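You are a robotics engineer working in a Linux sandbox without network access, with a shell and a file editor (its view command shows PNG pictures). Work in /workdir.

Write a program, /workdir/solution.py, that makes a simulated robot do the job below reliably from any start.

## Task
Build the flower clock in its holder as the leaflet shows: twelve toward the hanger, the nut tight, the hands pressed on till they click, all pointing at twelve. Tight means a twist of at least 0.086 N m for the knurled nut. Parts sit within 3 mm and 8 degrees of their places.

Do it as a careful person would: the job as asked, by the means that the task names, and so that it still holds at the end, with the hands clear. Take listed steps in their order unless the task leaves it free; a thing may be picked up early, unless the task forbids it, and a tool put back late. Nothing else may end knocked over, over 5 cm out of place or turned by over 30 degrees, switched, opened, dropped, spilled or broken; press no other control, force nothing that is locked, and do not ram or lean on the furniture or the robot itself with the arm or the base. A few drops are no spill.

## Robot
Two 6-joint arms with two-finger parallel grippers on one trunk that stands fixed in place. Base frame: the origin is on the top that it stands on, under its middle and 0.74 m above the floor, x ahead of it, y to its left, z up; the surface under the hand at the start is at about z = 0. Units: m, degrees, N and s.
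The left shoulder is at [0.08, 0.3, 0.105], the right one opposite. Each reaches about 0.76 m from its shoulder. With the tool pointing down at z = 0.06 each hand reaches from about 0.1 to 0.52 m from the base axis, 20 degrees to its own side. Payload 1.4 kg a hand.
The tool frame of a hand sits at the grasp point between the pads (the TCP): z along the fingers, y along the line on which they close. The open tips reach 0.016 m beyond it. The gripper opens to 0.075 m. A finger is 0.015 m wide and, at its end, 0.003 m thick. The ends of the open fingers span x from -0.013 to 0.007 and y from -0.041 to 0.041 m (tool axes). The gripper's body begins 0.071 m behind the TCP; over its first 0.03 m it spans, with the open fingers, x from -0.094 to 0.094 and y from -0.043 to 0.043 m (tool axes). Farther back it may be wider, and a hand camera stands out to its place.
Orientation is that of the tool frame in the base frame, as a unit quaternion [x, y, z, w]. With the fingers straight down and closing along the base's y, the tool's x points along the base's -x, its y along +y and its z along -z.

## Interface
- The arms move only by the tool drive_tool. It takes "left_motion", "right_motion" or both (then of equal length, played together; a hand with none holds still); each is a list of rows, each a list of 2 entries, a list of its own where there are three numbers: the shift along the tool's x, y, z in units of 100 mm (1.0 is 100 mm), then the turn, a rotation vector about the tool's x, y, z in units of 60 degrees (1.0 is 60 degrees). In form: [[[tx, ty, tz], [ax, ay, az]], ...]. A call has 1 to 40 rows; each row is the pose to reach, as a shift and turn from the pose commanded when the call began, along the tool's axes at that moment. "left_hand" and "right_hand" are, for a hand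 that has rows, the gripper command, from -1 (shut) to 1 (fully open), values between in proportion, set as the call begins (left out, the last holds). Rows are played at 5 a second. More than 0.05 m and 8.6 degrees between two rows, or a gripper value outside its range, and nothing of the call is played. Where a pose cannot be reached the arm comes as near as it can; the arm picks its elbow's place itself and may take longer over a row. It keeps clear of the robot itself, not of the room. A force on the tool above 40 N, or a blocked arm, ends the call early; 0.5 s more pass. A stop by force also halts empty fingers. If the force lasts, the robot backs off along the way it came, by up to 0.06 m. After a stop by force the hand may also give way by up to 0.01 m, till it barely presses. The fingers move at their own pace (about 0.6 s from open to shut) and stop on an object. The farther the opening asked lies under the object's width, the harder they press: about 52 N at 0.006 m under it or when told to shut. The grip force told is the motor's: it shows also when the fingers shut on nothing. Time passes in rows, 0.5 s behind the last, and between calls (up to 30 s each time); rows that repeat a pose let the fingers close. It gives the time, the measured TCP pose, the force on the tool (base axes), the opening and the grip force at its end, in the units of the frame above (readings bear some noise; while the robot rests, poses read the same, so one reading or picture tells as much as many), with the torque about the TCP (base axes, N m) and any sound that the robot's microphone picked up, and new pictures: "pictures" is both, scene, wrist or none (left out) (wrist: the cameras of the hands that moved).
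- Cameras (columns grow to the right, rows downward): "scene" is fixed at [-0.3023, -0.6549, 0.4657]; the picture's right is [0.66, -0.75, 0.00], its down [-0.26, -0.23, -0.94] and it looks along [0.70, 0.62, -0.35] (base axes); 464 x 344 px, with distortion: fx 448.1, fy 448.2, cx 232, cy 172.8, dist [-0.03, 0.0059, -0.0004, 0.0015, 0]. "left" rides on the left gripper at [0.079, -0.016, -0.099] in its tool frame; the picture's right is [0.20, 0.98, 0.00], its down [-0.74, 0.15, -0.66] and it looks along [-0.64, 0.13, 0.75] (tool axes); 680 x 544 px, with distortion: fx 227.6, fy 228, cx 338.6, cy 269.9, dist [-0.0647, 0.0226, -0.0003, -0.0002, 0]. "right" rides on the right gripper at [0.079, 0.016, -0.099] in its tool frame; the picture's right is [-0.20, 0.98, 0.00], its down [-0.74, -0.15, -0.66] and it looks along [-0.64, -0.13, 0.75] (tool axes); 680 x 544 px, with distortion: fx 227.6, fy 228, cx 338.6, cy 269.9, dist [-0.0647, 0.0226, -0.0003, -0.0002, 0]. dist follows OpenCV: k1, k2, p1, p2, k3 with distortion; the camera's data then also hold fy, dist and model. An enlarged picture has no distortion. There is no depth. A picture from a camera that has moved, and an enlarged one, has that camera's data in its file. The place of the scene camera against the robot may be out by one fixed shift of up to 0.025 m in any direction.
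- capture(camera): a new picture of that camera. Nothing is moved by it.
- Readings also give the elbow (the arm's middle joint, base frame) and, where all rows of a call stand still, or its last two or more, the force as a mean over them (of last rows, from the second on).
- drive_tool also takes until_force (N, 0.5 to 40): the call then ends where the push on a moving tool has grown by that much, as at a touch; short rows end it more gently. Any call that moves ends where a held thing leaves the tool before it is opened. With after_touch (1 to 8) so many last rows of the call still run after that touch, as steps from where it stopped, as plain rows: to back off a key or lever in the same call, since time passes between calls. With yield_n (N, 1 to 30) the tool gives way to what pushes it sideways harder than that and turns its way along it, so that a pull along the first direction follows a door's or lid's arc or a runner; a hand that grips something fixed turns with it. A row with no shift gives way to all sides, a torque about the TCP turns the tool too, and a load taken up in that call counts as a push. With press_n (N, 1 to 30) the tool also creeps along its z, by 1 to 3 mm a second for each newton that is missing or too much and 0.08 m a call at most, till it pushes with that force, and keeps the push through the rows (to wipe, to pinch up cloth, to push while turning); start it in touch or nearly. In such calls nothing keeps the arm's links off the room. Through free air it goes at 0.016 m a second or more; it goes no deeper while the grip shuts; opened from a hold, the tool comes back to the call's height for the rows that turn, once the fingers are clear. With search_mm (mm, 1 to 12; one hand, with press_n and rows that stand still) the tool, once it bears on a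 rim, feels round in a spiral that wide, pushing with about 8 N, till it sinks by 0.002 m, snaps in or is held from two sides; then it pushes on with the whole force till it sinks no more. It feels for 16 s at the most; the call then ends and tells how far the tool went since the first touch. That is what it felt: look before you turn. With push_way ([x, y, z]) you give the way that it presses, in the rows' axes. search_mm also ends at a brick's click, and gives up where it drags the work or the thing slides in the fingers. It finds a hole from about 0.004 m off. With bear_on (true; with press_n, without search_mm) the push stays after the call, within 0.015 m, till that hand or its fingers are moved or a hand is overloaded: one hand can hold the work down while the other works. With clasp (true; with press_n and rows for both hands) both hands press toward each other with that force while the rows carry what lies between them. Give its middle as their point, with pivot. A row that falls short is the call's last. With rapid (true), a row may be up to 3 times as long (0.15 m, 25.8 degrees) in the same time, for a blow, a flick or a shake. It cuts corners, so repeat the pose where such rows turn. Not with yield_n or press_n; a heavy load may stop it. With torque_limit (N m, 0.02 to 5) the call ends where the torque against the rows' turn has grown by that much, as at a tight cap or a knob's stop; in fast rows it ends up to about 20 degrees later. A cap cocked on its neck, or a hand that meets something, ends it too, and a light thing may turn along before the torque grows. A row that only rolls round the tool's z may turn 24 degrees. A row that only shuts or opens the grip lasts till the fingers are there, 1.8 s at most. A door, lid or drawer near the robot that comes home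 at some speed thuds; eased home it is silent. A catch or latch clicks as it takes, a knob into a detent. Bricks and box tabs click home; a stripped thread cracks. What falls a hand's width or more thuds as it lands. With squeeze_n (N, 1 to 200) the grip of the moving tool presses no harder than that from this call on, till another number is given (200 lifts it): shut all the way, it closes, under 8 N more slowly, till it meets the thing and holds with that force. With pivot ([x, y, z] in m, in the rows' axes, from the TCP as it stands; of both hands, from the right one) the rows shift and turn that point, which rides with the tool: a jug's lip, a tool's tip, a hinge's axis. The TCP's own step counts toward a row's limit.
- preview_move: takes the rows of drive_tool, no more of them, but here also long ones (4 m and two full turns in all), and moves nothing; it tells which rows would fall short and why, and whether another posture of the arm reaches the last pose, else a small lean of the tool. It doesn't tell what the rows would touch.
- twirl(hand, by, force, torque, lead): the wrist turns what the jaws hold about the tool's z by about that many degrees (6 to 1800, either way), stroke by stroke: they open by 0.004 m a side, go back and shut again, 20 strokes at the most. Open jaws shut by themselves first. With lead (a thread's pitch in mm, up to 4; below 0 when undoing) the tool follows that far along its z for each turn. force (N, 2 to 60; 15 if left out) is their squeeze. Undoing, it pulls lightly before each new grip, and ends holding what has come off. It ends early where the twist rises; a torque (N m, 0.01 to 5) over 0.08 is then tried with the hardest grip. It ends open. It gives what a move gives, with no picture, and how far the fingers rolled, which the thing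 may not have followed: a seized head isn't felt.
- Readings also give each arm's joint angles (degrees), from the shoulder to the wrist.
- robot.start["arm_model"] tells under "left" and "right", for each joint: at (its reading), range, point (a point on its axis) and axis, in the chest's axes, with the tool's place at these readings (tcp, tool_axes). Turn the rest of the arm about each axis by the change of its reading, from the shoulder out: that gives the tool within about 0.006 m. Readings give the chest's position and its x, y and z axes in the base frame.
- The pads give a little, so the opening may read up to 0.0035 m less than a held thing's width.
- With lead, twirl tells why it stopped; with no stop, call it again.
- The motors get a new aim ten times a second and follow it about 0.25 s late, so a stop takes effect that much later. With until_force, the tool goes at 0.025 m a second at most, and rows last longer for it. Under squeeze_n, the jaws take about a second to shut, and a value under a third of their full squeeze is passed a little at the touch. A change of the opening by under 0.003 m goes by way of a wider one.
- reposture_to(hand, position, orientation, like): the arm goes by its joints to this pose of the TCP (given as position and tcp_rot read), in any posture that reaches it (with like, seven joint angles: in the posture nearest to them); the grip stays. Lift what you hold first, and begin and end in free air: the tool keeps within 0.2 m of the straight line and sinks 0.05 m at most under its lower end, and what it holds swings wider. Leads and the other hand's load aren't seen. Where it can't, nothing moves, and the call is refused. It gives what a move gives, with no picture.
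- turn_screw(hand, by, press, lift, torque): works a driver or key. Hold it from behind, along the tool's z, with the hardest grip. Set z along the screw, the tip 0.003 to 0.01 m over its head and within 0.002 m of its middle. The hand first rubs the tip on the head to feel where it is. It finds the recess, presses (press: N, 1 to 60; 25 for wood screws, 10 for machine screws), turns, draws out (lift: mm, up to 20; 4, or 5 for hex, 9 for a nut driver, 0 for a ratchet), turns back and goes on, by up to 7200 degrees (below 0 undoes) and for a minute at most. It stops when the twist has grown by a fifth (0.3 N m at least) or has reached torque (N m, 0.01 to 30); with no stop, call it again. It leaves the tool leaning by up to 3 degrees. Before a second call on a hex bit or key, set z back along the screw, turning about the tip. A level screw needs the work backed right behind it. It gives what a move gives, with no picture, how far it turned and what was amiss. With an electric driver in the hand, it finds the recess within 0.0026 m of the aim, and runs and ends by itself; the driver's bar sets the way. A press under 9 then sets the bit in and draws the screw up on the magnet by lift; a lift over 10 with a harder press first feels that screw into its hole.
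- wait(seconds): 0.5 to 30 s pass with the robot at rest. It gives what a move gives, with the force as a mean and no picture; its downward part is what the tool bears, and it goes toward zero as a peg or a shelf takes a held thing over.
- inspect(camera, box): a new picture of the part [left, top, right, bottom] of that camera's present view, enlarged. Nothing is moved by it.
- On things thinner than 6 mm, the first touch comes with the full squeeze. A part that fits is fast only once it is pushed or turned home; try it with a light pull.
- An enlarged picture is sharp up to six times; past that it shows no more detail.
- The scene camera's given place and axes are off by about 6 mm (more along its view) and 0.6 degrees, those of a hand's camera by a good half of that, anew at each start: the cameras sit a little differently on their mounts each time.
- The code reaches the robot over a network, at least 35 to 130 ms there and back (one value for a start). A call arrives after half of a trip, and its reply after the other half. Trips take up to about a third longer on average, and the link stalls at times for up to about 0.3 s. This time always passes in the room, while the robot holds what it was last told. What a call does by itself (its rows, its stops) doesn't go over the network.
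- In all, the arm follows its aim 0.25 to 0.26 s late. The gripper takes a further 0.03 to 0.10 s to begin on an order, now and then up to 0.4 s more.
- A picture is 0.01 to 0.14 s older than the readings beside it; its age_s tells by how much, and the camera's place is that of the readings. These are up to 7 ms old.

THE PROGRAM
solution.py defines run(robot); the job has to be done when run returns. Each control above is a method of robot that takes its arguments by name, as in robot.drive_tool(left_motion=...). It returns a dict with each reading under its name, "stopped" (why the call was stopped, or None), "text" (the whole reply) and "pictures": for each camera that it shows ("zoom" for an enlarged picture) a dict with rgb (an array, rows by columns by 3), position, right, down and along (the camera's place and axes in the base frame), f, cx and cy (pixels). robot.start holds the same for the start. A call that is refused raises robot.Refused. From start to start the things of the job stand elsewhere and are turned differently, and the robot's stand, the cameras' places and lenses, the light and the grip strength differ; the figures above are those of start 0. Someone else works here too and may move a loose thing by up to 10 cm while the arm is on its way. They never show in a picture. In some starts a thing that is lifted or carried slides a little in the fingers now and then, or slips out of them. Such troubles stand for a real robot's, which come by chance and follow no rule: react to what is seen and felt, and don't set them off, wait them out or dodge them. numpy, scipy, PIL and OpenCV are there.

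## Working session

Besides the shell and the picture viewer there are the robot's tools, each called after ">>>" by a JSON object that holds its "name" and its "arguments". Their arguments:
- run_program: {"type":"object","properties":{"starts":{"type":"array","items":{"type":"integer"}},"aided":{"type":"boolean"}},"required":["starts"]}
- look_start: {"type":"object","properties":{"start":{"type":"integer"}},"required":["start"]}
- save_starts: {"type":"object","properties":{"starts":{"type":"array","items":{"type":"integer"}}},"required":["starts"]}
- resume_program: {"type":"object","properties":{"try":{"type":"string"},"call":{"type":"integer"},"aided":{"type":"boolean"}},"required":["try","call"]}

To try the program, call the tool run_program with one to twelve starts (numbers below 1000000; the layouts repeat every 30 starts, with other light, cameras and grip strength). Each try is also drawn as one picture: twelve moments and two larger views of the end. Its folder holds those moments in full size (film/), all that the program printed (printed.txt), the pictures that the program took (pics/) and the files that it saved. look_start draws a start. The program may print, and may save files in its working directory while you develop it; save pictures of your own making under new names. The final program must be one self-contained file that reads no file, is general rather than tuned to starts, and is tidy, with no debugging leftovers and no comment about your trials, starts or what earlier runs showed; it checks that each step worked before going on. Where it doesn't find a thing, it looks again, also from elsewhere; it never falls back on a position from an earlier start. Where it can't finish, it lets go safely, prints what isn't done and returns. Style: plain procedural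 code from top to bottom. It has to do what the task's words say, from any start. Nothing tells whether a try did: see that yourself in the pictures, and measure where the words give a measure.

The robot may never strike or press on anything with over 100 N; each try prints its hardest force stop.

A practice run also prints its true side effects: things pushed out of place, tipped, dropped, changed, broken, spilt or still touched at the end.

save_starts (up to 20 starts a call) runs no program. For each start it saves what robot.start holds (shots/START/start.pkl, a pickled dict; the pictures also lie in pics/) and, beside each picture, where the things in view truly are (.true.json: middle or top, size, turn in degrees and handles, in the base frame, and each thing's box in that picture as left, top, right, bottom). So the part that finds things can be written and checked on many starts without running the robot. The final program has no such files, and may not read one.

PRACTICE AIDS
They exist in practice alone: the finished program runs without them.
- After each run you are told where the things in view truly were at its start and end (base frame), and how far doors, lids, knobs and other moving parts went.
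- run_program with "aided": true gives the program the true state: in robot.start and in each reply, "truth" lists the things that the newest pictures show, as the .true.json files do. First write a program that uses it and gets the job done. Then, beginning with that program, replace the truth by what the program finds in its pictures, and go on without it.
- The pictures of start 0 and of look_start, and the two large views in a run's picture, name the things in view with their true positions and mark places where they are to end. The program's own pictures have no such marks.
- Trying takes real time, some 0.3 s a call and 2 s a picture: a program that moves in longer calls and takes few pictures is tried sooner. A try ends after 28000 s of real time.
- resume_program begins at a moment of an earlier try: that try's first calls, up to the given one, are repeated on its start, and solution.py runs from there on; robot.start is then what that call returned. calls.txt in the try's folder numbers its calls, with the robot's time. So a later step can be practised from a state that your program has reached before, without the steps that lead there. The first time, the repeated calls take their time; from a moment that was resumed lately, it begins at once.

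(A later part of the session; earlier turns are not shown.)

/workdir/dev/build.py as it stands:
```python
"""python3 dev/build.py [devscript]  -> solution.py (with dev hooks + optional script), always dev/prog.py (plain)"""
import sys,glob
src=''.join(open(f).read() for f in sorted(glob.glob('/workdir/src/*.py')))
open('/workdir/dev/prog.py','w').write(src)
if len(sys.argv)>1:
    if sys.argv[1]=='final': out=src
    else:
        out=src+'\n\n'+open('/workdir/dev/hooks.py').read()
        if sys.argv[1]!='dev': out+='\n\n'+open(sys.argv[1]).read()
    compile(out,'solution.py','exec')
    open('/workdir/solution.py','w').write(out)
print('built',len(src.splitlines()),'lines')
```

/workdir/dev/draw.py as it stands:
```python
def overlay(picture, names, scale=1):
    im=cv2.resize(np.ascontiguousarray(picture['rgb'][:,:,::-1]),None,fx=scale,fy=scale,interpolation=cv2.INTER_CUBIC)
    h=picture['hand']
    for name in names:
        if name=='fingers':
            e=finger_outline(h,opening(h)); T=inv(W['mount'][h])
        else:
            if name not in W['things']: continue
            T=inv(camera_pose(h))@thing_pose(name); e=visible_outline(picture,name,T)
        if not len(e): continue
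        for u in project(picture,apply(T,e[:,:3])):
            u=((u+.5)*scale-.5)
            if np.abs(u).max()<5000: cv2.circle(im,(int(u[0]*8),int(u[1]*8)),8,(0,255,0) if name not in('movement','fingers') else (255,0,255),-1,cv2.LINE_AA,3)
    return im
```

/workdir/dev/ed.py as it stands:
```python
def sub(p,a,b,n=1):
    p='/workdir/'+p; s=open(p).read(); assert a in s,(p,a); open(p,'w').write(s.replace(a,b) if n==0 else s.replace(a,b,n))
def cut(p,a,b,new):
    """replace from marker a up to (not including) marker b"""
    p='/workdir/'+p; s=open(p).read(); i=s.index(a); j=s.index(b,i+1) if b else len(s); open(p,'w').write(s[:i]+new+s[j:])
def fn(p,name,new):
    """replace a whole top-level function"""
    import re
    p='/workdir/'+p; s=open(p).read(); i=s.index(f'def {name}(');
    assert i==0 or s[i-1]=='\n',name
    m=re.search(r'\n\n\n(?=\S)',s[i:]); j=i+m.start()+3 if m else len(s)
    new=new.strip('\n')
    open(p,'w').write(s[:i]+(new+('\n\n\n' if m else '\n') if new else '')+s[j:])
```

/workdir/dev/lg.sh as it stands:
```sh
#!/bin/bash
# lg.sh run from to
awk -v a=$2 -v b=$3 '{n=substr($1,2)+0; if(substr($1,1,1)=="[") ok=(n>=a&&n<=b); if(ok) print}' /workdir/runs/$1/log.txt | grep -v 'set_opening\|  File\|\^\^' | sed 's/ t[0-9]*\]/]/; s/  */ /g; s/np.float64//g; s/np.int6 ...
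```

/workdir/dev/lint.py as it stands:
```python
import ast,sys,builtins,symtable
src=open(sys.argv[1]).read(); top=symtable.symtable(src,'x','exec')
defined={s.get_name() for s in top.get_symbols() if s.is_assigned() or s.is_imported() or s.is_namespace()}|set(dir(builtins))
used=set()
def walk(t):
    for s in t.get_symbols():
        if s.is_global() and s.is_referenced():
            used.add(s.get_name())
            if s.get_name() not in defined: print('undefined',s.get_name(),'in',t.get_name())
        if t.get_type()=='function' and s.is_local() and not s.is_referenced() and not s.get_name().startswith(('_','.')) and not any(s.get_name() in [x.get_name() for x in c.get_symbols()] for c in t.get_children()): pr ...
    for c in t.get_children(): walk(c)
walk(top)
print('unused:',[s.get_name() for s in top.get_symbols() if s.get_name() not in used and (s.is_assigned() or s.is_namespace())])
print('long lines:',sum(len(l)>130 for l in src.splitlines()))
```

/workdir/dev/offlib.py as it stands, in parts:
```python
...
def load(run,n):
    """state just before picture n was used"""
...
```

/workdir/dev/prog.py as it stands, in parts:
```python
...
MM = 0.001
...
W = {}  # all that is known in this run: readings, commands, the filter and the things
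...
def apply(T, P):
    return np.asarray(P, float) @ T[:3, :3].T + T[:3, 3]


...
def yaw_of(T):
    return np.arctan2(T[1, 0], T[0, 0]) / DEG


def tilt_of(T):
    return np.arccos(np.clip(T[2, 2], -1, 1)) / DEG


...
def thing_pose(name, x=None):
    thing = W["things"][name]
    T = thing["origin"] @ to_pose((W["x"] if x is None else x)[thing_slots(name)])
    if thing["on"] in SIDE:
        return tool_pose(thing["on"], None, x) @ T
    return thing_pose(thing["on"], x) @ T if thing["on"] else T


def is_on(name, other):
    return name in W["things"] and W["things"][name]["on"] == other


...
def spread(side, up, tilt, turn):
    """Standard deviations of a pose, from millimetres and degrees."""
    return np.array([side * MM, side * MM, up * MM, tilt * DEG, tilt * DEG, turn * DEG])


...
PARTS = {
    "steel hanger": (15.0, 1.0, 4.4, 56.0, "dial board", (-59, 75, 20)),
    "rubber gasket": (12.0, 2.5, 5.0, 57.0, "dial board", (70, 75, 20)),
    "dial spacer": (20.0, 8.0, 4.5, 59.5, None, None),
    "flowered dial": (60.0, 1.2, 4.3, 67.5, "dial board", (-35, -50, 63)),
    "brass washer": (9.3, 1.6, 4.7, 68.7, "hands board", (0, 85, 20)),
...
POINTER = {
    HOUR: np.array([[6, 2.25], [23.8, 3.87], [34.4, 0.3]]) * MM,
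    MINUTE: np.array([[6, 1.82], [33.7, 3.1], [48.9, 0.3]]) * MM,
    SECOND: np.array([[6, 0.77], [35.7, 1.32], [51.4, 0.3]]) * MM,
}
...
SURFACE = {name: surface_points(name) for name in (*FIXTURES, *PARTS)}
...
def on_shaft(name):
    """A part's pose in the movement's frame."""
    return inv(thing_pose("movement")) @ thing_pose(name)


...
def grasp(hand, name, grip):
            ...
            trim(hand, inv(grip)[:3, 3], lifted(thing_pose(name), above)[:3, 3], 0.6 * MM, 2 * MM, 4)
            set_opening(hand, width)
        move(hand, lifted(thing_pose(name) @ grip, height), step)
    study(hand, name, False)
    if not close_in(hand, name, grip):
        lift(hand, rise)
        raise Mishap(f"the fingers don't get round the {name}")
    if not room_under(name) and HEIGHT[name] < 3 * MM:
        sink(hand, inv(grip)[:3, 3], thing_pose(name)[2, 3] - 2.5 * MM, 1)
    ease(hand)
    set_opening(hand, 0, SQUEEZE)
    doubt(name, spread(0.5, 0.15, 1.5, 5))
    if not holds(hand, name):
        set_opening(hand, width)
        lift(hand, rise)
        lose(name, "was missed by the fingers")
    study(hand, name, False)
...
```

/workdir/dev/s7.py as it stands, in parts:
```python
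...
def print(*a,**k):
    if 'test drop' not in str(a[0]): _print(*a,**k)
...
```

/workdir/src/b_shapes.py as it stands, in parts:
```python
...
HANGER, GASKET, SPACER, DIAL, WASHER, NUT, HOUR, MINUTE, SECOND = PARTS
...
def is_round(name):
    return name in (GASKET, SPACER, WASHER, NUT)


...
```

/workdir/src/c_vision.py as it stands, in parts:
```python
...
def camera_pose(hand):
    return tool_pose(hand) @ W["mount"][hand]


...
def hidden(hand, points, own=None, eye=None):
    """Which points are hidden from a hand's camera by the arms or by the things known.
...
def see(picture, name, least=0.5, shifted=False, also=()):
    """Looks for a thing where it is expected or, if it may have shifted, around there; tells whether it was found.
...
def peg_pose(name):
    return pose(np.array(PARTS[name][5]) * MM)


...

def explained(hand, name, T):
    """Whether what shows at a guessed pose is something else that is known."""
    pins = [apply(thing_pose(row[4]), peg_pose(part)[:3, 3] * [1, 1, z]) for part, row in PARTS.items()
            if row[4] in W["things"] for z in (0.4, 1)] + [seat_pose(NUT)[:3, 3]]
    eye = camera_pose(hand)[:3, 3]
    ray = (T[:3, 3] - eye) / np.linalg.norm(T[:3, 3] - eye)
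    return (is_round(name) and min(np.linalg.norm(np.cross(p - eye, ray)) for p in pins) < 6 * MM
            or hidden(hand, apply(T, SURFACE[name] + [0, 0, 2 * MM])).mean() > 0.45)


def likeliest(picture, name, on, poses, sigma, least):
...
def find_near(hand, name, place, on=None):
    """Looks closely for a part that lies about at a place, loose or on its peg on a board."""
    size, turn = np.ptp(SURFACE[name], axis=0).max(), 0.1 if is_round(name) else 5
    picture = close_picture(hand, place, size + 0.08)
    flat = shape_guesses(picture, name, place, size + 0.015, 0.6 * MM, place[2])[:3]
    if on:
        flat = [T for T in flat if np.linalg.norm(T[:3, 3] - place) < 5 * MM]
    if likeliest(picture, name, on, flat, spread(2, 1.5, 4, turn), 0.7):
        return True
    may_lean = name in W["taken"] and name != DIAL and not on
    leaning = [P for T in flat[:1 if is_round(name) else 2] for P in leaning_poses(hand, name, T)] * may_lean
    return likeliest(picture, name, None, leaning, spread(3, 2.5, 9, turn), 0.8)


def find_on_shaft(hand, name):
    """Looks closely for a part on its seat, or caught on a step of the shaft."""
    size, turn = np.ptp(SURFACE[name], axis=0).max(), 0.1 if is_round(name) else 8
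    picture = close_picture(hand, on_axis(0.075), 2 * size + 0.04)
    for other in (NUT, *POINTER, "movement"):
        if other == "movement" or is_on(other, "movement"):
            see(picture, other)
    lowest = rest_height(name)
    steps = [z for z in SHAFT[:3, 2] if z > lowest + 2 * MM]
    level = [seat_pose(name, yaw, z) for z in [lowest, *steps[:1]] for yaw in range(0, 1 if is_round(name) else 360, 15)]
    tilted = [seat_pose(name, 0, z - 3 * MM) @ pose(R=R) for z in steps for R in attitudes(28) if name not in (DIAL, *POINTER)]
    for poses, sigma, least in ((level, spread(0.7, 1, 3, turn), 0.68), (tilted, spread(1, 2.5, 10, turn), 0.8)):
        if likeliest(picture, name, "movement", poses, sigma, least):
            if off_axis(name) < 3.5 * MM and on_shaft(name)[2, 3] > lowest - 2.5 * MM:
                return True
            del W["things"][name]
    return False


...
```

View /workdir/tmp/m.png

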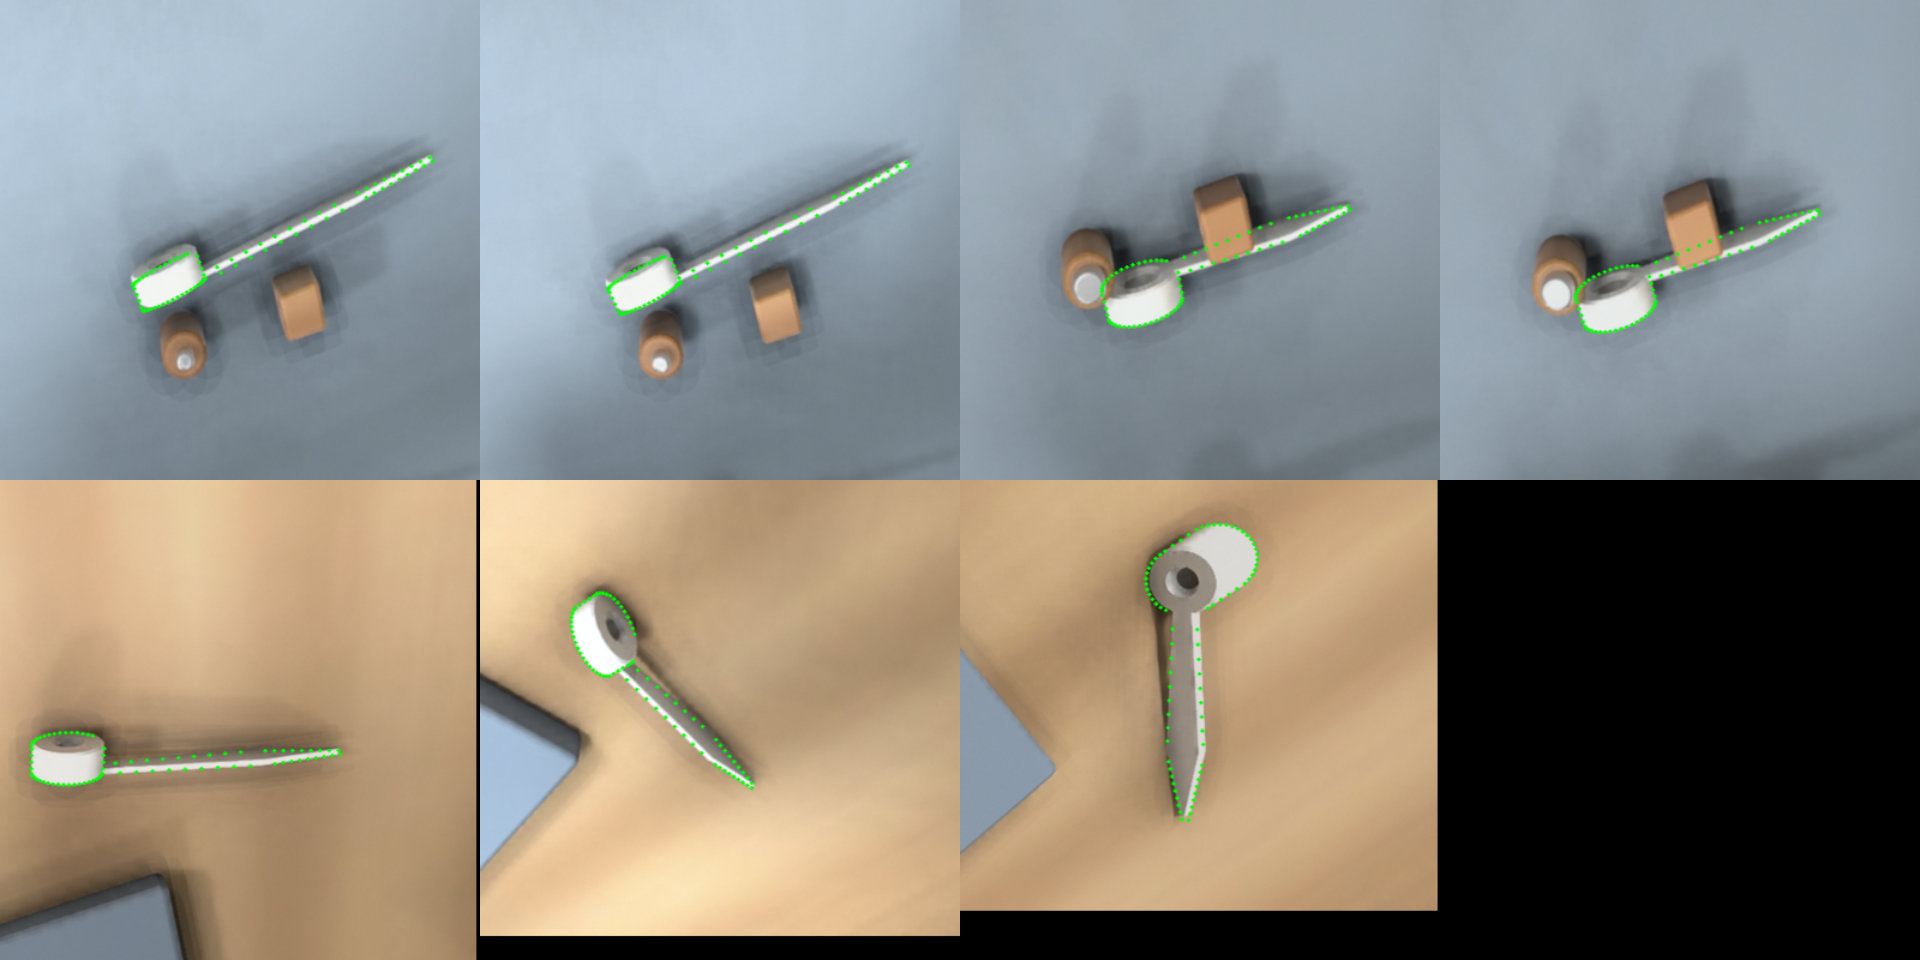

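```bash
cd /workdir; python3 - <<'E'
import sys; sys.path.insert(0,'/workdir/dev')
from ed import *
sub('src/c_vision.py','leaning, spread(3, 2.5, 9, turn), 0.8)','leaning, spread(3, 2.5, 9, turn), 0.8 if is_round(name) else 0.7)')
E
python3 dev/build.py; cd dev; cat > t_shaft.py <<'E'
from offlib import *
import offlib
cases=[(300,55,HANGER,1),(300,412,WASHER,0),(300,660,NUT,1),(300,821,HOUR,1)]+[(300,n,MINUTE,0) for n in (952,972,983,993,1025)]+[(300,n,SECOND,1) for n in (1082,1114,1128)]+[(301,123,HANGER,1),(301,249,GASKET,0),(301,340,SPACER,0),(301,554,WASHER,1),(301,554,NUT,0),(301,939,MINUTE,0)]
ims=[]
for s,n,name,want in cases:
    c=load(f'028_start{s}',n); offlib.close_picture=lambda *a:c; t0=time.time()
    if name==SECOND: del W['things'][MINUTE]
    ok=find_on_shaft(c['hand'],name); T=ok and on_shaft(name)
    print(s,n,name[:9],want,int(ok),f"{T[:3,3]*1000} yaw{yaw_of(T):.0f} t{tilt_of(T):.0f}" if ok else '',f"{time.time()-t0:.0f}s")
    if ok!=want: ims.append(overlay(c,[name,'movement',HOUR,NUT,DIAL]))
if ims: cv2.imwrite('/workdir/tmp/m.png',np.hstack(ims[:3]))
E
python3 t_shaft.py
```

```text
built 2558 lines
300 55 steel han 1 1 [-0.95 -0.09 79.23] yaw1 t36 13s
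300 412 brass was 0 0  5s
300 660 knurled n 1 1 [-0.03  1.45 77.61] yaw-0 t2 0s
300 821 hour hand 1 1 [-1.21  0.69 83.41] yaw-23 t5 7s
300 952 minute ha 0 0  3s
300 972 minute ha 0 0  4s
300 983 minute ha 0 0  6s
300 993 minute ha 0 0  4s
300 1025 minute ha 0 0  5s
300 1082 second ha 1 0  3s
300 1114 second ha 1 1 [ 0.39 -0.84 91.52] yaw68 t1 3s
300 1128 second ha 1 1 [ 0.69  0.24 90.62] yaw68 t1 4s
301 123 steel han 1 1 [ 0.4   0.48 77.48] yaw-0 t36 13s
301 249 rubber ga 0 0  5s
301 340 dial spac 0 0  2s
301 554 brass was 1 1 [ 0.47  0.61 69.73] yaw0 t3 0s
301 554 knurled n 0 0  6s
301 939 minute ha 0 0  7s
```

View /workdir/tmp/m.png

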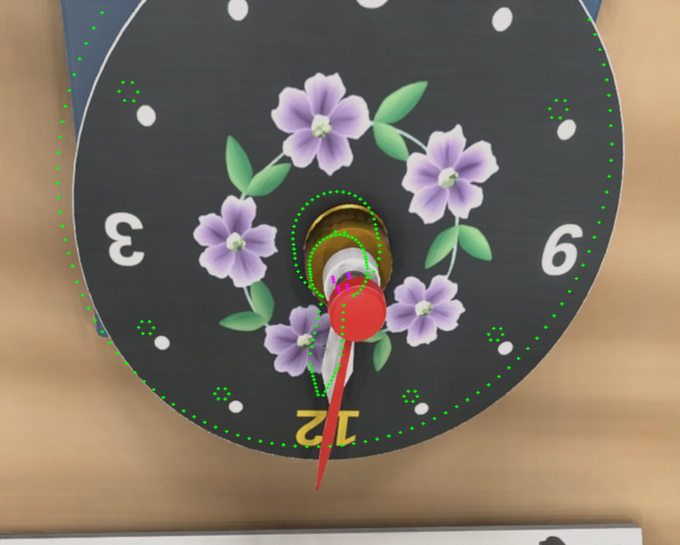

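```bash
cd /workdir; bash dev/lg.sh 028_start300 1078 1084 150 | grep pic; bash dev/lg.sh 028_start302 0 400 170 | grep -B14 -A1 "MISHAP" | grep -v "x1.0\|lift\|travel\|study"; bash dev/lg.sh 028_start301 470 496 170 | grep "choose\|close_in\|sink\|TRUTH\|x[2-9]"
```

```text
[1082] pic 1081 r x1.0 H+92 dB+65 hB+89 dial+70
[58] pic 58 l x3.7 hang+94
[59] move L -> miss[-0.66 -1.04 0.17] rot[ 0.03 -0.06 -0.1 ] 
[61] pic 61 l x3.1 hang+100
[62] move L -> miss[-0.78 0.49 0.02] rot[0.16 0.11 0.14] 
[63] pic 63 l x3.1 hang+93
[68] trim L -> True miss[-0.32 0.16 0.54] 
[68] close_in L hanger -> True miss[-0.32 0.16 0.54] 
[72] sink L -> False dz2.6 lag[-0.13 1.38 0.15 -0.24 -0.13 -0.2 ] 
[76] move L -> miss[ 0.14 -0.84 -4.65] rot[ 0.77 -0.26 -0.15] 
[76] MISHAP hanger was missed by the fingers
[76] TRUTH hanger: c[365. 546. 1.] z[0.0, 0.001] yaw21.0 tilt180 
[472] choose_top_grip washer -> R lean10 yaw90 worth1.11 
[472] choose_top_grip washer -> R lean10 yaw90 worth1.11 
[478] pic 478 r x5.9 wash+34/71/73
[481] pic 481 r x5.4 wash+77/80/82
[483] pic 483 r x5.3 wash+62/77/77
[489] close_in R washer -> True miss[-0.63 0.19 2.24] 
[491] sink R -> False dz4.3 lag[-0.11 1.7 0.04 -0.15 -0.06 0.07] 
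[495] TRUTH washer: c[ 387. -129. 1.] z[0.0, 0.002] yaw-86.0 tilt0 
```

```bash
cd /workdir; python3 - <<'E'
import sys; sys.path.insert(0,'/workdir/dev')
from ed import *
C='src/c_vision.py'
sub(C,'''    for other in (NUT, *POINTER, "movement"):
        if other == "movement" or is_on(other, "movement"):
            see(picture, other)
    lowest''','''    see(picture, DIAL if is_on(DIAL, "movement") else "movement")
    lowest''')
fn(C,'explained','''
def explained(hand, name, T):
    """Whether what shows at a guessed pose is something else that is known: the shaft, a peg, or what hides the place."""
    pegs = [apply(thing_pose(row[4]), peg_pose(part)[:3, 3] * [1, 1, z]) for part, row in PARTS.items()
            if row[4] in W["things"] and is_round(name) for z in (0.4, 1)]
    eye = camera_pose(hand)[:3, 3]
    ray = (T[:3, 3] - eye) / np.linalg.norm(T[:3, 3] - eye)
    return (min(np.linalg.norm(np.cross(p - eye, ray)) for p in [*pegs, *map(on_axis, (0.07, 0.08, 0.09))]) < 6 * MM
            or hidden(hand, apply(T, SURFACE[name] + [0, 0, 2 * MM])).mean() > 0.45)
''')
sub('src/f_tasks.py','thing_pose(name)[2, 3] - 2.5 * MM, 1)','thing_pose(name)[2, 3] - 2.5 * MM, 2.5)')
E
python3 dev/build.py; (cd dev; python3 t_shaft.py | awk '{printf "%s; ",$0}' | sed 's/  */ /g'); python3 dev/lint.py dev/prog.py; python3 dev/build.py dev/s2.py
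```

```text
built 2556 lines
300 55 steel han 1 1 [-0.95 -0.09 79.23] yaw1 t36 13s; 300 412 brass was 0 0 5s; 300 660 knurled n 1 1 [-0.03 1.45 77.61] yaw-0 t2 0s; 300 821 hour hand 1 1 [-1.28 0.61 83.27] yaw-23 t5 6s; 300 952 minute ha 0 0 3s; 300 972 minute ha 0 0 3s; 300 983 minute ha 0 0 6s; 300 993 minute ha 0 0 6s; 300 1025 minute ha 0 0 5s; 300 1082 second ha 1 0 3s; 300 1114 second ha 1 1 [ 0.31 -0.81 91.4 ] yaw68 t1 3s; 300 1128 second ha 1 1 [ 0.58 0.01 90.37] yaw68 t2 3s; 301 123 steel han 1 1 [ 0.4 0.48 77.48] yaw-0 t36 13s; 301 249 rubber ga 0 0 5s; 301 340 dial spac 0 0 1s; 301 554 brass was 1 1 [ 0.55 1.27 69.9 ] yaw0 t3 0s; 301 554 knurled n 0 0 6s; 301 939 minute ha 0 0 6s; unused local k in genexpr
unused local radius in disc_corners
unused local low in disc_corners
unused local high in disc_corners
unused local at in disc_corners
unused local width in finger_corners
unused local low in flanks
unused local high in flanks
unused local n in flanks
unused local near in outline
unused local hand in finger_outline
unused local P in finger_outline
unused local own in behind_things
unused local T in hidden
unused local grown in hidden
unused local middle in best_shift
unused local at in lambda
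unused local T in start_cameras
unused local turn in shape_guesses
unused local middle in peg_points
unused local length in peg_points
unused local width in peg_points
unused local yaw in placing_comfort
unused local tilt in lambda
unused local b in choose_side_grip
unused local put in choose_side_grip
unused local put_tilt in choose_side_grip
unused local picture in see_fixtures
unused local pinch in study_shaft
unused: ['solids_of', 'surface_points', 'run']
long lines: 1
built 2556 lines
```

```bash
cd /workdir && ls && wc -l src/*.py solution.py && python3 dev/lint.py dev/prog.py | head -20
```

```text
bak
dev
pics
runs
shots
solution.py
src
start0
tmp
   340 src/a_geom.py
   224 src/b_shapes.py
   571 src/c_vision.py
   254 src/d_motion.py
   450 src/e_plan.py
   636 src/f_tasks.py
    81 src/z_run.py
  2697 solution.py
  5253 total
unused local k in genexpr
unused local radius in disc_corners
unused local low in disc_corners
unused local high in disc_corners
unused local at in disc_corners
unused local width in finger_corners
unused local low in flanks
unused local high in flanks
unused local n in flanks
unused local near in outline
unused local hand in finger_outline
unused local P in finger_outline
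unused local own in behind_things
unused local T in hidden
unused local grown in hidden
unused local middle in best_shift
unused local at in lambda
unused local T in start_cameras
unused local turn in shape_guesses
unused local middle in peg_points
```

```bash
cd /workdir && cat src/f_tasks.py | head -520
```

```text
# ---------------------------------------------------------------- looking around

BOARD_OF = {"left": "dial board", "right": "hands board"}
# Where a hand goes to look: heading of the arm toward the middle, distance from its foot, turn of the hand toward the middle
LOOKOUTS = [(0, 0.21, 0), (40, 0.25, 10), (-30, 0.21, -10), (55, 0.27, 35), (20, 0.27, 0), (65, 0.33, 0), (-60, 0.22, -10)]


def see_fixtures(picture):
    """Looks for the large things that stand still; gives those that were found."""
    standing = [name for name in (*FIXTURES, DIAL) if name in W["things"] and W["things"][name]["on"] not in SIDE]
    return {name for name in standing if see(picture, name, 0.55)}


def look_out(hand, spot):
    if spot[0] > 45:
        park(OTHER[hand])
    travel(hand, posture(hand, *spot), FULL_OPENING)
    picture = wide_picture(hand)
    find_mount(hand, picture)
    see_fixtures(picture)
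    return picture


def survey():
    """Finds the boards, the holder and, if it shows, the spacer."""
    for hand in SIDE:
        find_mount(hand, prepared(hand, W["lens"][hand]))
    for turn, spot in enumerate(LOOKOUTS):
        for hand in SIDE:
            wanted = [name for name in (BOARD_OF[hand], "holder") if name not in W["things"]]
            if turn < 2 or wanted or not W["mounted"][hand]:
                picture = look_out(hand, spot)
                for name in wanted:
                    find_fixture(picture, name)
                if turn and SPACER not in W["things"] and all(name in W["things"] for name in FIXTURES):
                    find_loose(picture, SPACER)
    missing = [name for name in FIXTURES if name not in W["things"]]
    missing += [f"{hand} fingers" for hand in SIDE if not W["mounted"][hand]]
    if missing:
        raise Unfinished("not found: " + ", ".join(missing))


def look_for(picture, name):
    """Looks for a part on its peg, on the shaft and lying about."""
    hand, board = picture["hand"], PARTS[name][4]
    if board and in_view(picture, thing_pose(board)[:3, 3]) and not see(picture, board, 0.4):
        find_fixture(picture, board)
    peg = board and apply(thing_pose(board), peg_pose(name)[:3, 3])
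    return (board and in_view(picture, peg) and find_near(hand, name, peg, board)
            or name in W["taken"] and in_view(picture, on_axis(0.075)) and find_on_shaft(hand, name)
            or find_loose(picture, name))


def search(name):
    """Looks around for a part that isn't where it was thought to be, first near its last place."""
    place = W["last place"].pop(name, np.array([0.25, -0.1, 0])) * [1, 1, 0]
    hands = sorted(SIDE, key=lambda hand: np.linalg.norm(place - arm_base(hand)))
    for hand in hands:
        park(OTHER[hand])
        if watch(hand, ring_points(0.03, ground(place[None])[0] + 0.01, 8, place), 0.22):
            picture = wide_picture(hand)
            see_fixtures(picture)
            if look_for(picture, name):
                return
    for hand in hands:
        park(OTHER[hand])
        if any(look_for(look_out(hand, spot), name) for spot in LOOKOUTS):
            return
    raise Unfinished(f"the {name} is nowhere to be seen")


def study(hand, name, wide=True):
    """Looks closely at a part; tells whether it was found."""
    if wide:
        picture = wide_picture(hand)
        see_fixtures(picture)
        see(picture, name)
    middle = apply(thing_pose(name), SURFACE[name].mean(0))
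    picture = close_picture(hand, middle, np.ptp(SURFACE[name], axis=0).max() + 0.06)
    if is_on(name, "movement"):
        see(picture, "movement")
    return see(picture, name, shifted=True)


def study_shaft(hands, name, wide=True):
    """Looks closely, with one hand's camera or both, at the shaft and at a part over it or on it."""
    pictures = []
    for hand in hands:
        if wide:
            picture = wide_picture(hand)
            if not {"holder", "movement", DIAL} & see_fixtures(picture):
                find_fixture(picture, "holder")
        pictures.append(close_picture(hand, (on_axis(0.08) + apply(thing_pose(name), SURFACE[name].mean(0))) / 2, 0.1))
        for other in (NUT, *POINTER, "movement"):
            if other == "movement" or other != name and is_on(other, "movement"):
                see(pictures[-1], other)
    if see(pictures[0], name, shifted=True, also=pictures[1:]):
        return True
    pinch = tool_pose(hands[0]) @ pose((0, 0, TIP - 3 * MM))
    swung = [pinch @ pose(R=ry(angle)) @ inv(pinch) @ thing_pose(name) for angle in range(-90, 91, 15)]
    return likeliest(pictures[0], name, hands[0], swung, spread(2, 2, 6, 0.1 if is_round(name) else 3), 0.7)


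# ---------------------------------------------------------------- taking parts

SQUEEZE = 20
SLIDE_LAG = 8 * MM  # how far pressing finger tips trail their command
FINGER_TIPS = np.array([0, 0, TIP])


def in_hand(hand, name):
    return inv(tool_pose(hand)) @ thing_pose(name)


def on_shaft(name):
    """A part's pose in the movement's frame."""
    return inv(thing_pose("movement")) @ thing_pose(name)


def on_axis(height):
    """The point at a height on the shaft's axis."""
    return apply(thing_pose("movement"), np.array([0, 0, height]))


def clear_rise(name):
    """How far a part has to go up to be free of its peg or of the shaft."""
    return max(0.02, SHAFT_TIP + 0.01 - on_shaft(name)[2, 3]) if is_on(name, "movement") else 0.02


def room_under(name):
    """How far the finger tips may reach below a part where it lies."""
    if is_on(name, None):
        return 0.0
    return max(on_shaft(name)[2, 3] - SEAT[name] - MM, MM * (name in POINTER)) if is_on(name, "movement") else 8 * MM


def close_in(hand, name, grip):
    """Brings the open fingers round a part to a millimetre or so; tells whether they got there."""
    point, goal = inv(grip)[:3, 3], thing_pose(name)[:3, 3]
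    trim(hand, point, goal, 0.8 * MM, 0.6 * MM, 6)
    for _ in range(2):
        if apply(tool_pose(hand), point)[2] < goal[2] - MM:  # a stretched arm goes down in finer steps than up
            glide(hand, [swung_up(hand, read_joints(hand), 0.008)])
            sink(hand, point, goal[2], 1)
            trim(hand, point, goal, 0.8 * MM, 3 * MM, 4)
    return np.linalg.norm(apply(tool_pose(hand), point) - goal) < 4.5 * MM


def grasp(hand, name, grip):
    """Closes the fingers on a part from above."""
    rise = clear_rise(name)
    park(OTHER[hand])
    travel(hand, over(hand, thing_pose(name) @ grip, rise + 0.015), open_for(name))
    above = HEIGHT[name] + 4 * MM + 0.5 * RADIUS[name] * np.sin(tilt_of(thing_pose(name)) * DEG)
    for height, step in ((above, 0.008), (MM, 0.004)):
        if not study(hand, name) and shown(hand, name) > 0.4:
            lose(name, "is not where it was")
        room, width = taking_comfort(hand, name, thing_pose(name) @ grip, around_part(hand, name, thing_pose(name)))
        if room < -0.15:
            raise Mishap(f"the {name} needs another grip")
        if width < open_for(name) and height == MM:
            trim(hand, inv(grip)[:3, 3], lifted(thing_pose(name), above)[:3, 3], 0.6 * MM, 2 * MM, 4)
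            set_opening(hand, width)
        move(hand, lifted(thing_pose(name) @ grip, height), step)
    study(hand, name, False)
    if not close_in(hand, name, grip):
        lift(hand, rise)
        raise Mishap(f"the fingers don't get round the {name}")
    if not room_under(name) and HEIGHT[name] < 3 * MM:
        sink(hand, inv(grip)[:3, 3], thing_pose(name)[2, 3] - 2.5 * MM, 2.5)
    ease(hand)
    set_opening(hand, 0, SQUEEZE)
    doubt(name, spread(0.5, 0.15, 1.5, 5))
    if not holds(hand, name):
        set_opening(hand, width)
        lift(hand, rise)
        lose(name, "was missed by the fingers")
    study(hand, name, False)
    hand_over(name, hand)
    W["taken"].add(name)


def take(hand, name, grip):
    rise = clear_rise(name)
    grasp(hand, name, grip)
    if name in POINTER and W["clicked"]:
        let_go(hand, name)
        raise Mishap(f"the {name} has clicked on as it was gripped")
    lift(hand, rise, 0.005)
    doubt(name, spread(0.15, 0.15, 1.5, 1))


def set_down(hand, name, T):
    """Lays the part in the hand down at a pose."""
    travel(hand, over(hand, T @ inv(in_hand(hand, name)), 0.025))
    see_fixtures(wide_picture(hand))
    move(hand, lifted(T, 5 * MM) @ inv(in_hand(hand, name)), 0.006)
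    sink(hand, in_hand(hand, name)[:3, 3], T[2, 3] - 3 * MM, 1.5)
    ease(hand)
    lying = pose((*thing_pose(name)[:2, 3], T[2, 3] if name == DIAL else 0), rz(yaw_of(thing_pose(name))))
    suppose(name, None, lying, spread(3, 0.3, 1.5, 4))
    if name == DIAL:
        withdraw(hand)
    else:
        set_opening(hand, open_for(name))
        lift(hand, 0.03)


def slide_clear(name):
    """Slides a part that can't be gripped as it lies, and looks where it has got to."""
    choice = choose_slide(name) if is_on(name, None) else None
    if choice is None:
        lose(name, "can't be gripped as it is seen to lie")
    hand, tool, shift = choice
    offset = pose(-thing_pose(name)[:3, 3]) @ tool
    park(OTHER[hand])
    travel(hand, over(hand, tool, 0.035), 0.02)
    study(hand, name)
    set_opening(hand, 0, SQUEEZE)
    tool = pose(thing_pose(name)[:3, 3]) @ offset
    move(hand, lifted(tool, 7 * MM))
    trim(hand, FINGER_TIPS, apply(lifted(tool, 7 * MM), FINGER_TIPS), MM, 2.5 * MM, 4)
    sink(hand, FINGER_TIPS, apply(tool, FINGER_TIPS)[2] - 3 * MM, 1)
    move(hand, pose(shift + SLIDE_LAG * shift / np.linalg.norm(shift)) @ tool_pose(hand), 0.003, press_n=1.5)
    lift(hand, 0.035)
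    displace(name, pose(shift @ thing_pose(name)[:3, :3]))
    lose(name, "had to be slid clear")


def pick(name):
    """Takes a part with a grip that serves for putting it on, by way of the table where that is much easier; gives the hand."""
    for moves in range(4):
        direct, relay = (choose_top_grip(name, thing_pose(name), room_under(name), to_clock) for to_clock in (True, False))
        if on_its_side(name) or not (direct or relay):
            slide_clear(name)
        if direct and (moves or HEIGHT[name] < 3 * MM or not relay or relay[0] < direct[0] + 0.7):
            take(direct[1], name, direct[2])
            return direct[1]
        take(relay[1], name, relay[2])
        put_away(relay[1])
    raise Mishap(f"there is no way to grip the {name}")


# ---------------------------------------------------------------- putting parts on the shaft

def off_axis(name):
    return np.linalg.norm(on_shaft(name)[:2, 3])


def step_of(name):
    """The radius, the foot and the top of the step of the shaft on which a part sits."""
    return SHAFT[1 + list(POINTER).index(name) if name in POINTER else 0]


def entry_height(name):
    return step_of(name)[2]


def rest_height(name):
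    """Where a part comes to lie when it is put on."""
    return THREAD_START if name == NUT else SEAT[name]


def twelve():
    """The heading for the hands: midway between the hanger's line and the dial's twelve."""
    return yaw_of(on_shaft(DIAL)) / 2 if is_on(DIAL, "movement") else 0.0


def at_twelve(name, allowed_turn):
    """Whether a clock hand points the way of both the hanger and the dial's twelve."""
    return all(abs(yaw_of(on_shaft(name)) - line) < allowed_turn for line in (0, 2 * twelve()))


def sits(name):
    """Whether a part is seen to lie on its seat."""
    if not is_on(name, "movement") or off_axis(name) > 2.5 * MM:
        return False
    T = on_shaft(name)
    above = T[2, 3] - rest_height(name)
    if name in POINTER:  # the hubs look alike, so an outline may be matched to the hub below
        return above < 2.5 * MM and tilt_of(T) < 9 and at_twelve(name, 8 if W["clicked"] else 5)
    return abs(above) < 2 * MM and tilt_of(T) < 5 and (name != HANGER or abs(yaw_of(T)) < 5)


def centre(hand, name, tolerance, tries):
    """Brings the hole of the part in the hand to where the shoulder will lower it onto its step of the shaft."""
    hole = in_hand(hand, name)[:3, 3]
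    fall = point_jacobian(hand, read_joints(hand), hole)[:3, SHOULDER]
    goal = on_axis(entry_height(name)) + fall / fall[2] * (on_shaft(name)[2, 3] - entry_height(name))
    trim(hand, hole, goal, tolerance, 5 * MM, tries)


def lower(hand, name, height, push=3.0):
    return sink(hand, in_hand(hand, name)[:3, 3], on_axis(height)[2], push)


def work_down(hand, name, height, push=3.0):
    """Lowers the part in the hand onto its step of the shaft, and wiggles it where it is held up on the step's edge."""
    for size in (1.5 * MM, 3 * MM, 0):
        if lower(hand, name, height, push) or W["clicked"] or not size:
            return
        if name not in POINTER and on_shaft(name)[2, 3] < entry_height(name) - 2 * MM:
            return
        wiggle(hand, in_hand(hand, name)[:3, 3], size)


def thread(hand, name, yaw):
    """Brings the part in the hand down the shaft and onto its own step.

    The fingers hide most of a pointer from their own camera, so the other hand's camera watches it from the side.
    """
    entry, top, cameras = entry_height(name), SHAFT_TIP + 0.012, [hand]

    def start():
        grip = inv(in_hand(hand, name))
        too_deep = name in POINTER and dip_of(grip) > 2.2 * MM
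        if too_deep or placing_comfort(hand, name, grip, yaw, around_clock(hand)) < -0.6:
            put_away(hand)
            raise Mishap(f"the {name} has slid too far in the fingers")
        return swung_up(hand, needed_joints(hand, seat_pose(name, yaw, entry) @ grip), top - entry)

    def lies_below(height, off):
        if not W["clicked"]:
            ease(hand)
            doubt(name, spread(0.15, 0.5, 1.5, 0.5))
            if not study_shaft(cameras, name, False) and name not in POINTER:
                return False
        return W["clicked"] or on_shaft(name)[2, 3] < height and off_axis(name) < off

    travel(hand, start())
    for attempt in range(4):
        for _ in range(4):
            seen = study_shaft(cameras, name) or name in POINTER
            if np.abs(start() - read_joints(hand)).max() < 2.5 and off_axis(name) < 5 * MM and seen:
                break
            glide(hand, [start()], 0.006)
        if not seen:
            break
        if name in POINTER and attempt % 2 == 0:
            pointer = apply(thing_pose(name), SURFACE[name][-5:] + [0, 0, MM])
            cameras = [hand] + [OTHER[hand]] * watch(OTHER[hand], pointer, 0.18, 0.5)
            study_shaft(cameras, name)
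        centre(hand, name, 0.7 * MM, 6)
        lower(hand, name, entry + 4.5 * MM)
        study_shaft(cameras, name)
        if is_round(name) or abs(yaw_of(on_shaft(name)) - yaw) < 3.5 and (name == HANGER or W["pointer seen"]):
            centre(hand, name, 0.35 * MM, 9)
            work_down(hand, name, max(entry - 3 * MM, rest_height(name)))
            if lies_below(entry - 1.5 * MM, 3 * MM):
                if name not in POINTER or press(hand, name) and lies_below(SEAT[name] + 0.7 * MM, 1.2 * MM):
                    return
        lift(hand, top - on_shaft(name)[2, 3], 0.005)
    put_away(hand)
    raise Mishap(f"the {name} won't go onto the shaft in this grip")


def press(hand, name):
    """Presses the clock hand in the grip down, harder and harder, till it clicks; False if it points wrong for that."""
    straight = abs(yaw_of(on_shaft(name)) - twelve()) < 5
    for push in (1.5, 3, 5, 8):
        if straight and not W["clicked"]:
            lower(hand, name, SEAT[name] - 5 * MM, push)
    return straight or W["clicked"]


def let_go(hand, name):
    """Leaves a part on the clock and looks how it sits."""
    ease(hand)
    unsure = spread(0.1, 0.3, 0.5, 3) if W["clicked"] else spread(0.3, 0.7, 1.5, 3)
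    suppose(name, "movement", pose((0, 0, rest_height(name)), rz(yaw_of(on_shaft(name)))), unsure)
    set_opening(hand, open_for(name))
    lift(hand, SHAFT_TIP + 0.012 - min(rest_height(name), 0.085))
    if not study(hand, name):
        lose(name, "is not on its seat")


def fit_ring(name):
    hand = pick(name)
    yaw = best_placing(hand, name, inv(in_hand(hand, name)))[2]
    thread(hand, name, yaw)
    release = max(rest_height(name), SEAT[name] + dip_of(inv(in_hand(hand, name))) + MM) + 0.5 * MM
    if release < 0.066:
        move(hand, seat_pose(name, yaw, release + 3.5 * MM) @ inv(in_hand(hand, name)), 0.004)
        study_shaft([hand], name, False)
    lower(hand, name, release, 1.5)
    let_go(hand, name)


def press_again(name):
    """Grips a clock hand that lies loose on its step high on the hub, and presses it."""
    choice = choose_top_grip(name, thing_pose(name), room_under(name))
    if choice is None:
        raise Unfinished(f"there is no way to grip the {name}")
    _, hand, grip = choice
    W["clicked"] = None
    grasp(hand, name, lifted(grip, 0.8 * MM))
    pressed = press(hand, name)
    let_go(hand, name)
    if pressed and W["clicked"] is None:  # a click that falls between two calls isn't heard
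        W["clicked"] = W["pointer seen"] and on_shaft(name)[2, 3] < SEAT[name] + 0.8 * MM


def fit_hand(name):
    if W["clicked"]:
        raise Unfinished(f"the {name} has clicked on askew")
    if sits(name):
        press_again(name)
    else:
        hand = pick(name)
        thread(hand, name, twelve())
        let_go(hand, name)


# ---------------------------------------------------------------- the dial

def study_dial(hand):
    """Tells whether the dial was found."""
    see_fixtures(wide_picture(hand))
    picture = close_picture(hand, thing_pose(DIAL)[:3, 3], 0.19)
    see(picture, "holder")
    see(picture, DIAL, shifted=True)
    read_dial(picture)
    return see(picture, DIAL)


def pinch_dial(hand, pinch):
    """Takes the dial off its stand by the rim."""
    grip = side_grip(*pinch)
    park(OTHER[hand])
    travel(hand, needed_joints(hand, thing_pose(DIAL) @ grip @ pose((0, 0, -0.04))), pinch_opening(pinch[-1]))
    if not {DIAL, "dial board"} & see_fixtures(wide_picture(hand)):
        picture = wide_picture(OTHER[hand])
        if in_view(picture, thing_pose(DIAL)[:3, 3]) and not {DIAL, "dial board"} & see_fixtures(picture):
            lose(DIAL, "is not where it was")
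    move(hand, thing_pose(DIAL) @ grip)
    see_fixtures(wide_picture(hand))
    trim(hand, inv(grip)[:3, 3], thing_pose(DIAL)[:3, 3], 3 * MM, 1.5 * MM)
    ease(hand)
    set_opening(hand, 0, 6)
    set_opening(hand, 0, 40)
    T = in_hand(hand, DIAL)
    up = np.array([0, np.sign(T[1, 2]), 0])
    R = cv2.Rodrigues(np.cross(T[:3, 2], up))[0] @ T[:3, :3]
    suppose(DIAL, hand, pose(T[:3, 3] * [1, 0, 1] - up * HEIGHT[DIAL] / 2, R), spread(2, 1.5, 2.5, 1.5))
    W["taken"].add(DIAL)
    lift(hand, 0.025, 0.012)


def withdraw(hand):
    """Lets go of the dial's rim."""
    set_opening(hand, 0.01, 6)
    back = tool_pose(hand)[:3, 2] * [-1, -1, 0]
    move(hand, pose(0.04 * back / np.linalg.norm(back)) @ tool_pose(hand))


def lay_dial(hand, pinch):
    """Puts the dial on the shaft while the other hand's camera watches."""
    helper = OTHER[hand]

    def aim(height):
        R = thing_pose("movement")[:3, :3] @ side_grip(*pinch)[:3, :3]
        return pose(on_axis(height) - R @ in_hand(hand, DIAL)[:3, 3], R)

    def look():
        see_fixtures(wide_picture(hand))
        see(close_picture(hand, on_axis(0.075), 0.1), "movement")
        return study_dial(helper)

    travel(hand, needed_joints(hand, aim(SHAFT_TIP + 0.018)))
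    if not watch(helper, apply(thing_pose(DIAL), np.vstack([ring_points(0.055, 0.003, 12), ring_points(0.003, 0.003, 4)]))):
        raise Unfinished(f"the {helper} hand has no place to look from")
    for _ in range(4):
        for _ in range(4):
            if not (look() or look()):
                lose(DIAL, "is not seen in the fingers")
            if off_axis(DIAL) < MM and on_shaft(DIAL)[2, 3] < SHAFT_TIP + 0.014:
                break
            trim(hand, in_hand(hand, DIAL)[:3, 3], on_axis(SHAFT_TIP + 0.008), 0.7 * MM, 4 * MM)
        lower(hand, DIAL, 0.085, 1.5)
        look()
        if off_axis(DIAL) < 2.5 * MM and on_shaft(DIAL)[2, 3] < 0.089:
            centre(hand, DIAL, 0.4 * MM, 5)
            work_down(hand, DIAL, DIAL_RELEASE + 2 * MM, 2)
            doubt(DIAL, spread(0.5, 0.5, 1.5, 1))
            if study_dial(helper) and off_axis(DIAL) < 2.5 * MM and on_shaft(DIAL)[2, 3] < 0.0785:
                break
        move(hand, aim(SHAFT_TIP + 0.012), 0.008)
    else:
        raise Unfinished("the dial won't go onto the shaft")
    ease(hand)
    suppose(DIAL, "movement", pose((0, 0, SEAT[DIAL]), rz(yaw_of(on_shaft(DIAL)))), spread(0.4, 0.5, 1.0, 2))
    withdraw(hand)
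    if not study_dial(helper):
        lose(DIAL, "is not on its seat")


def fit_dial(name):
    choice = None if is_on(name, None) else choose_side_grip()
    if choice is None:
        raise Unfinished("there is no way to grip the dial")
    _, hand, taking, putting = choice
    pinch_dial(hand, taking)
    lay_dial(hand, putting)


# ---------------------------------------------------------------- turning the nut and the dial

NUT_OPENING, DIAL_OPENING = 0.03, 0.07
SNUG, TIGHT = 0.1, 0.125  # N m at which a stroke ends
DIAL_LEAD = 2.5  # degrees by which the nut drags the dial along as it is tightened


def about_shaft(turner, turn, height):
    """The tool with its finger tips round the shaft at a height, turned from its middle heading."""
    R = downward(turner["middle"] + turn, turner["lean"])
    return thing_pose("movement") @ pose((0, 0, height), R) @ pose((0, 0, -TIP - 0.5 * MM))
```

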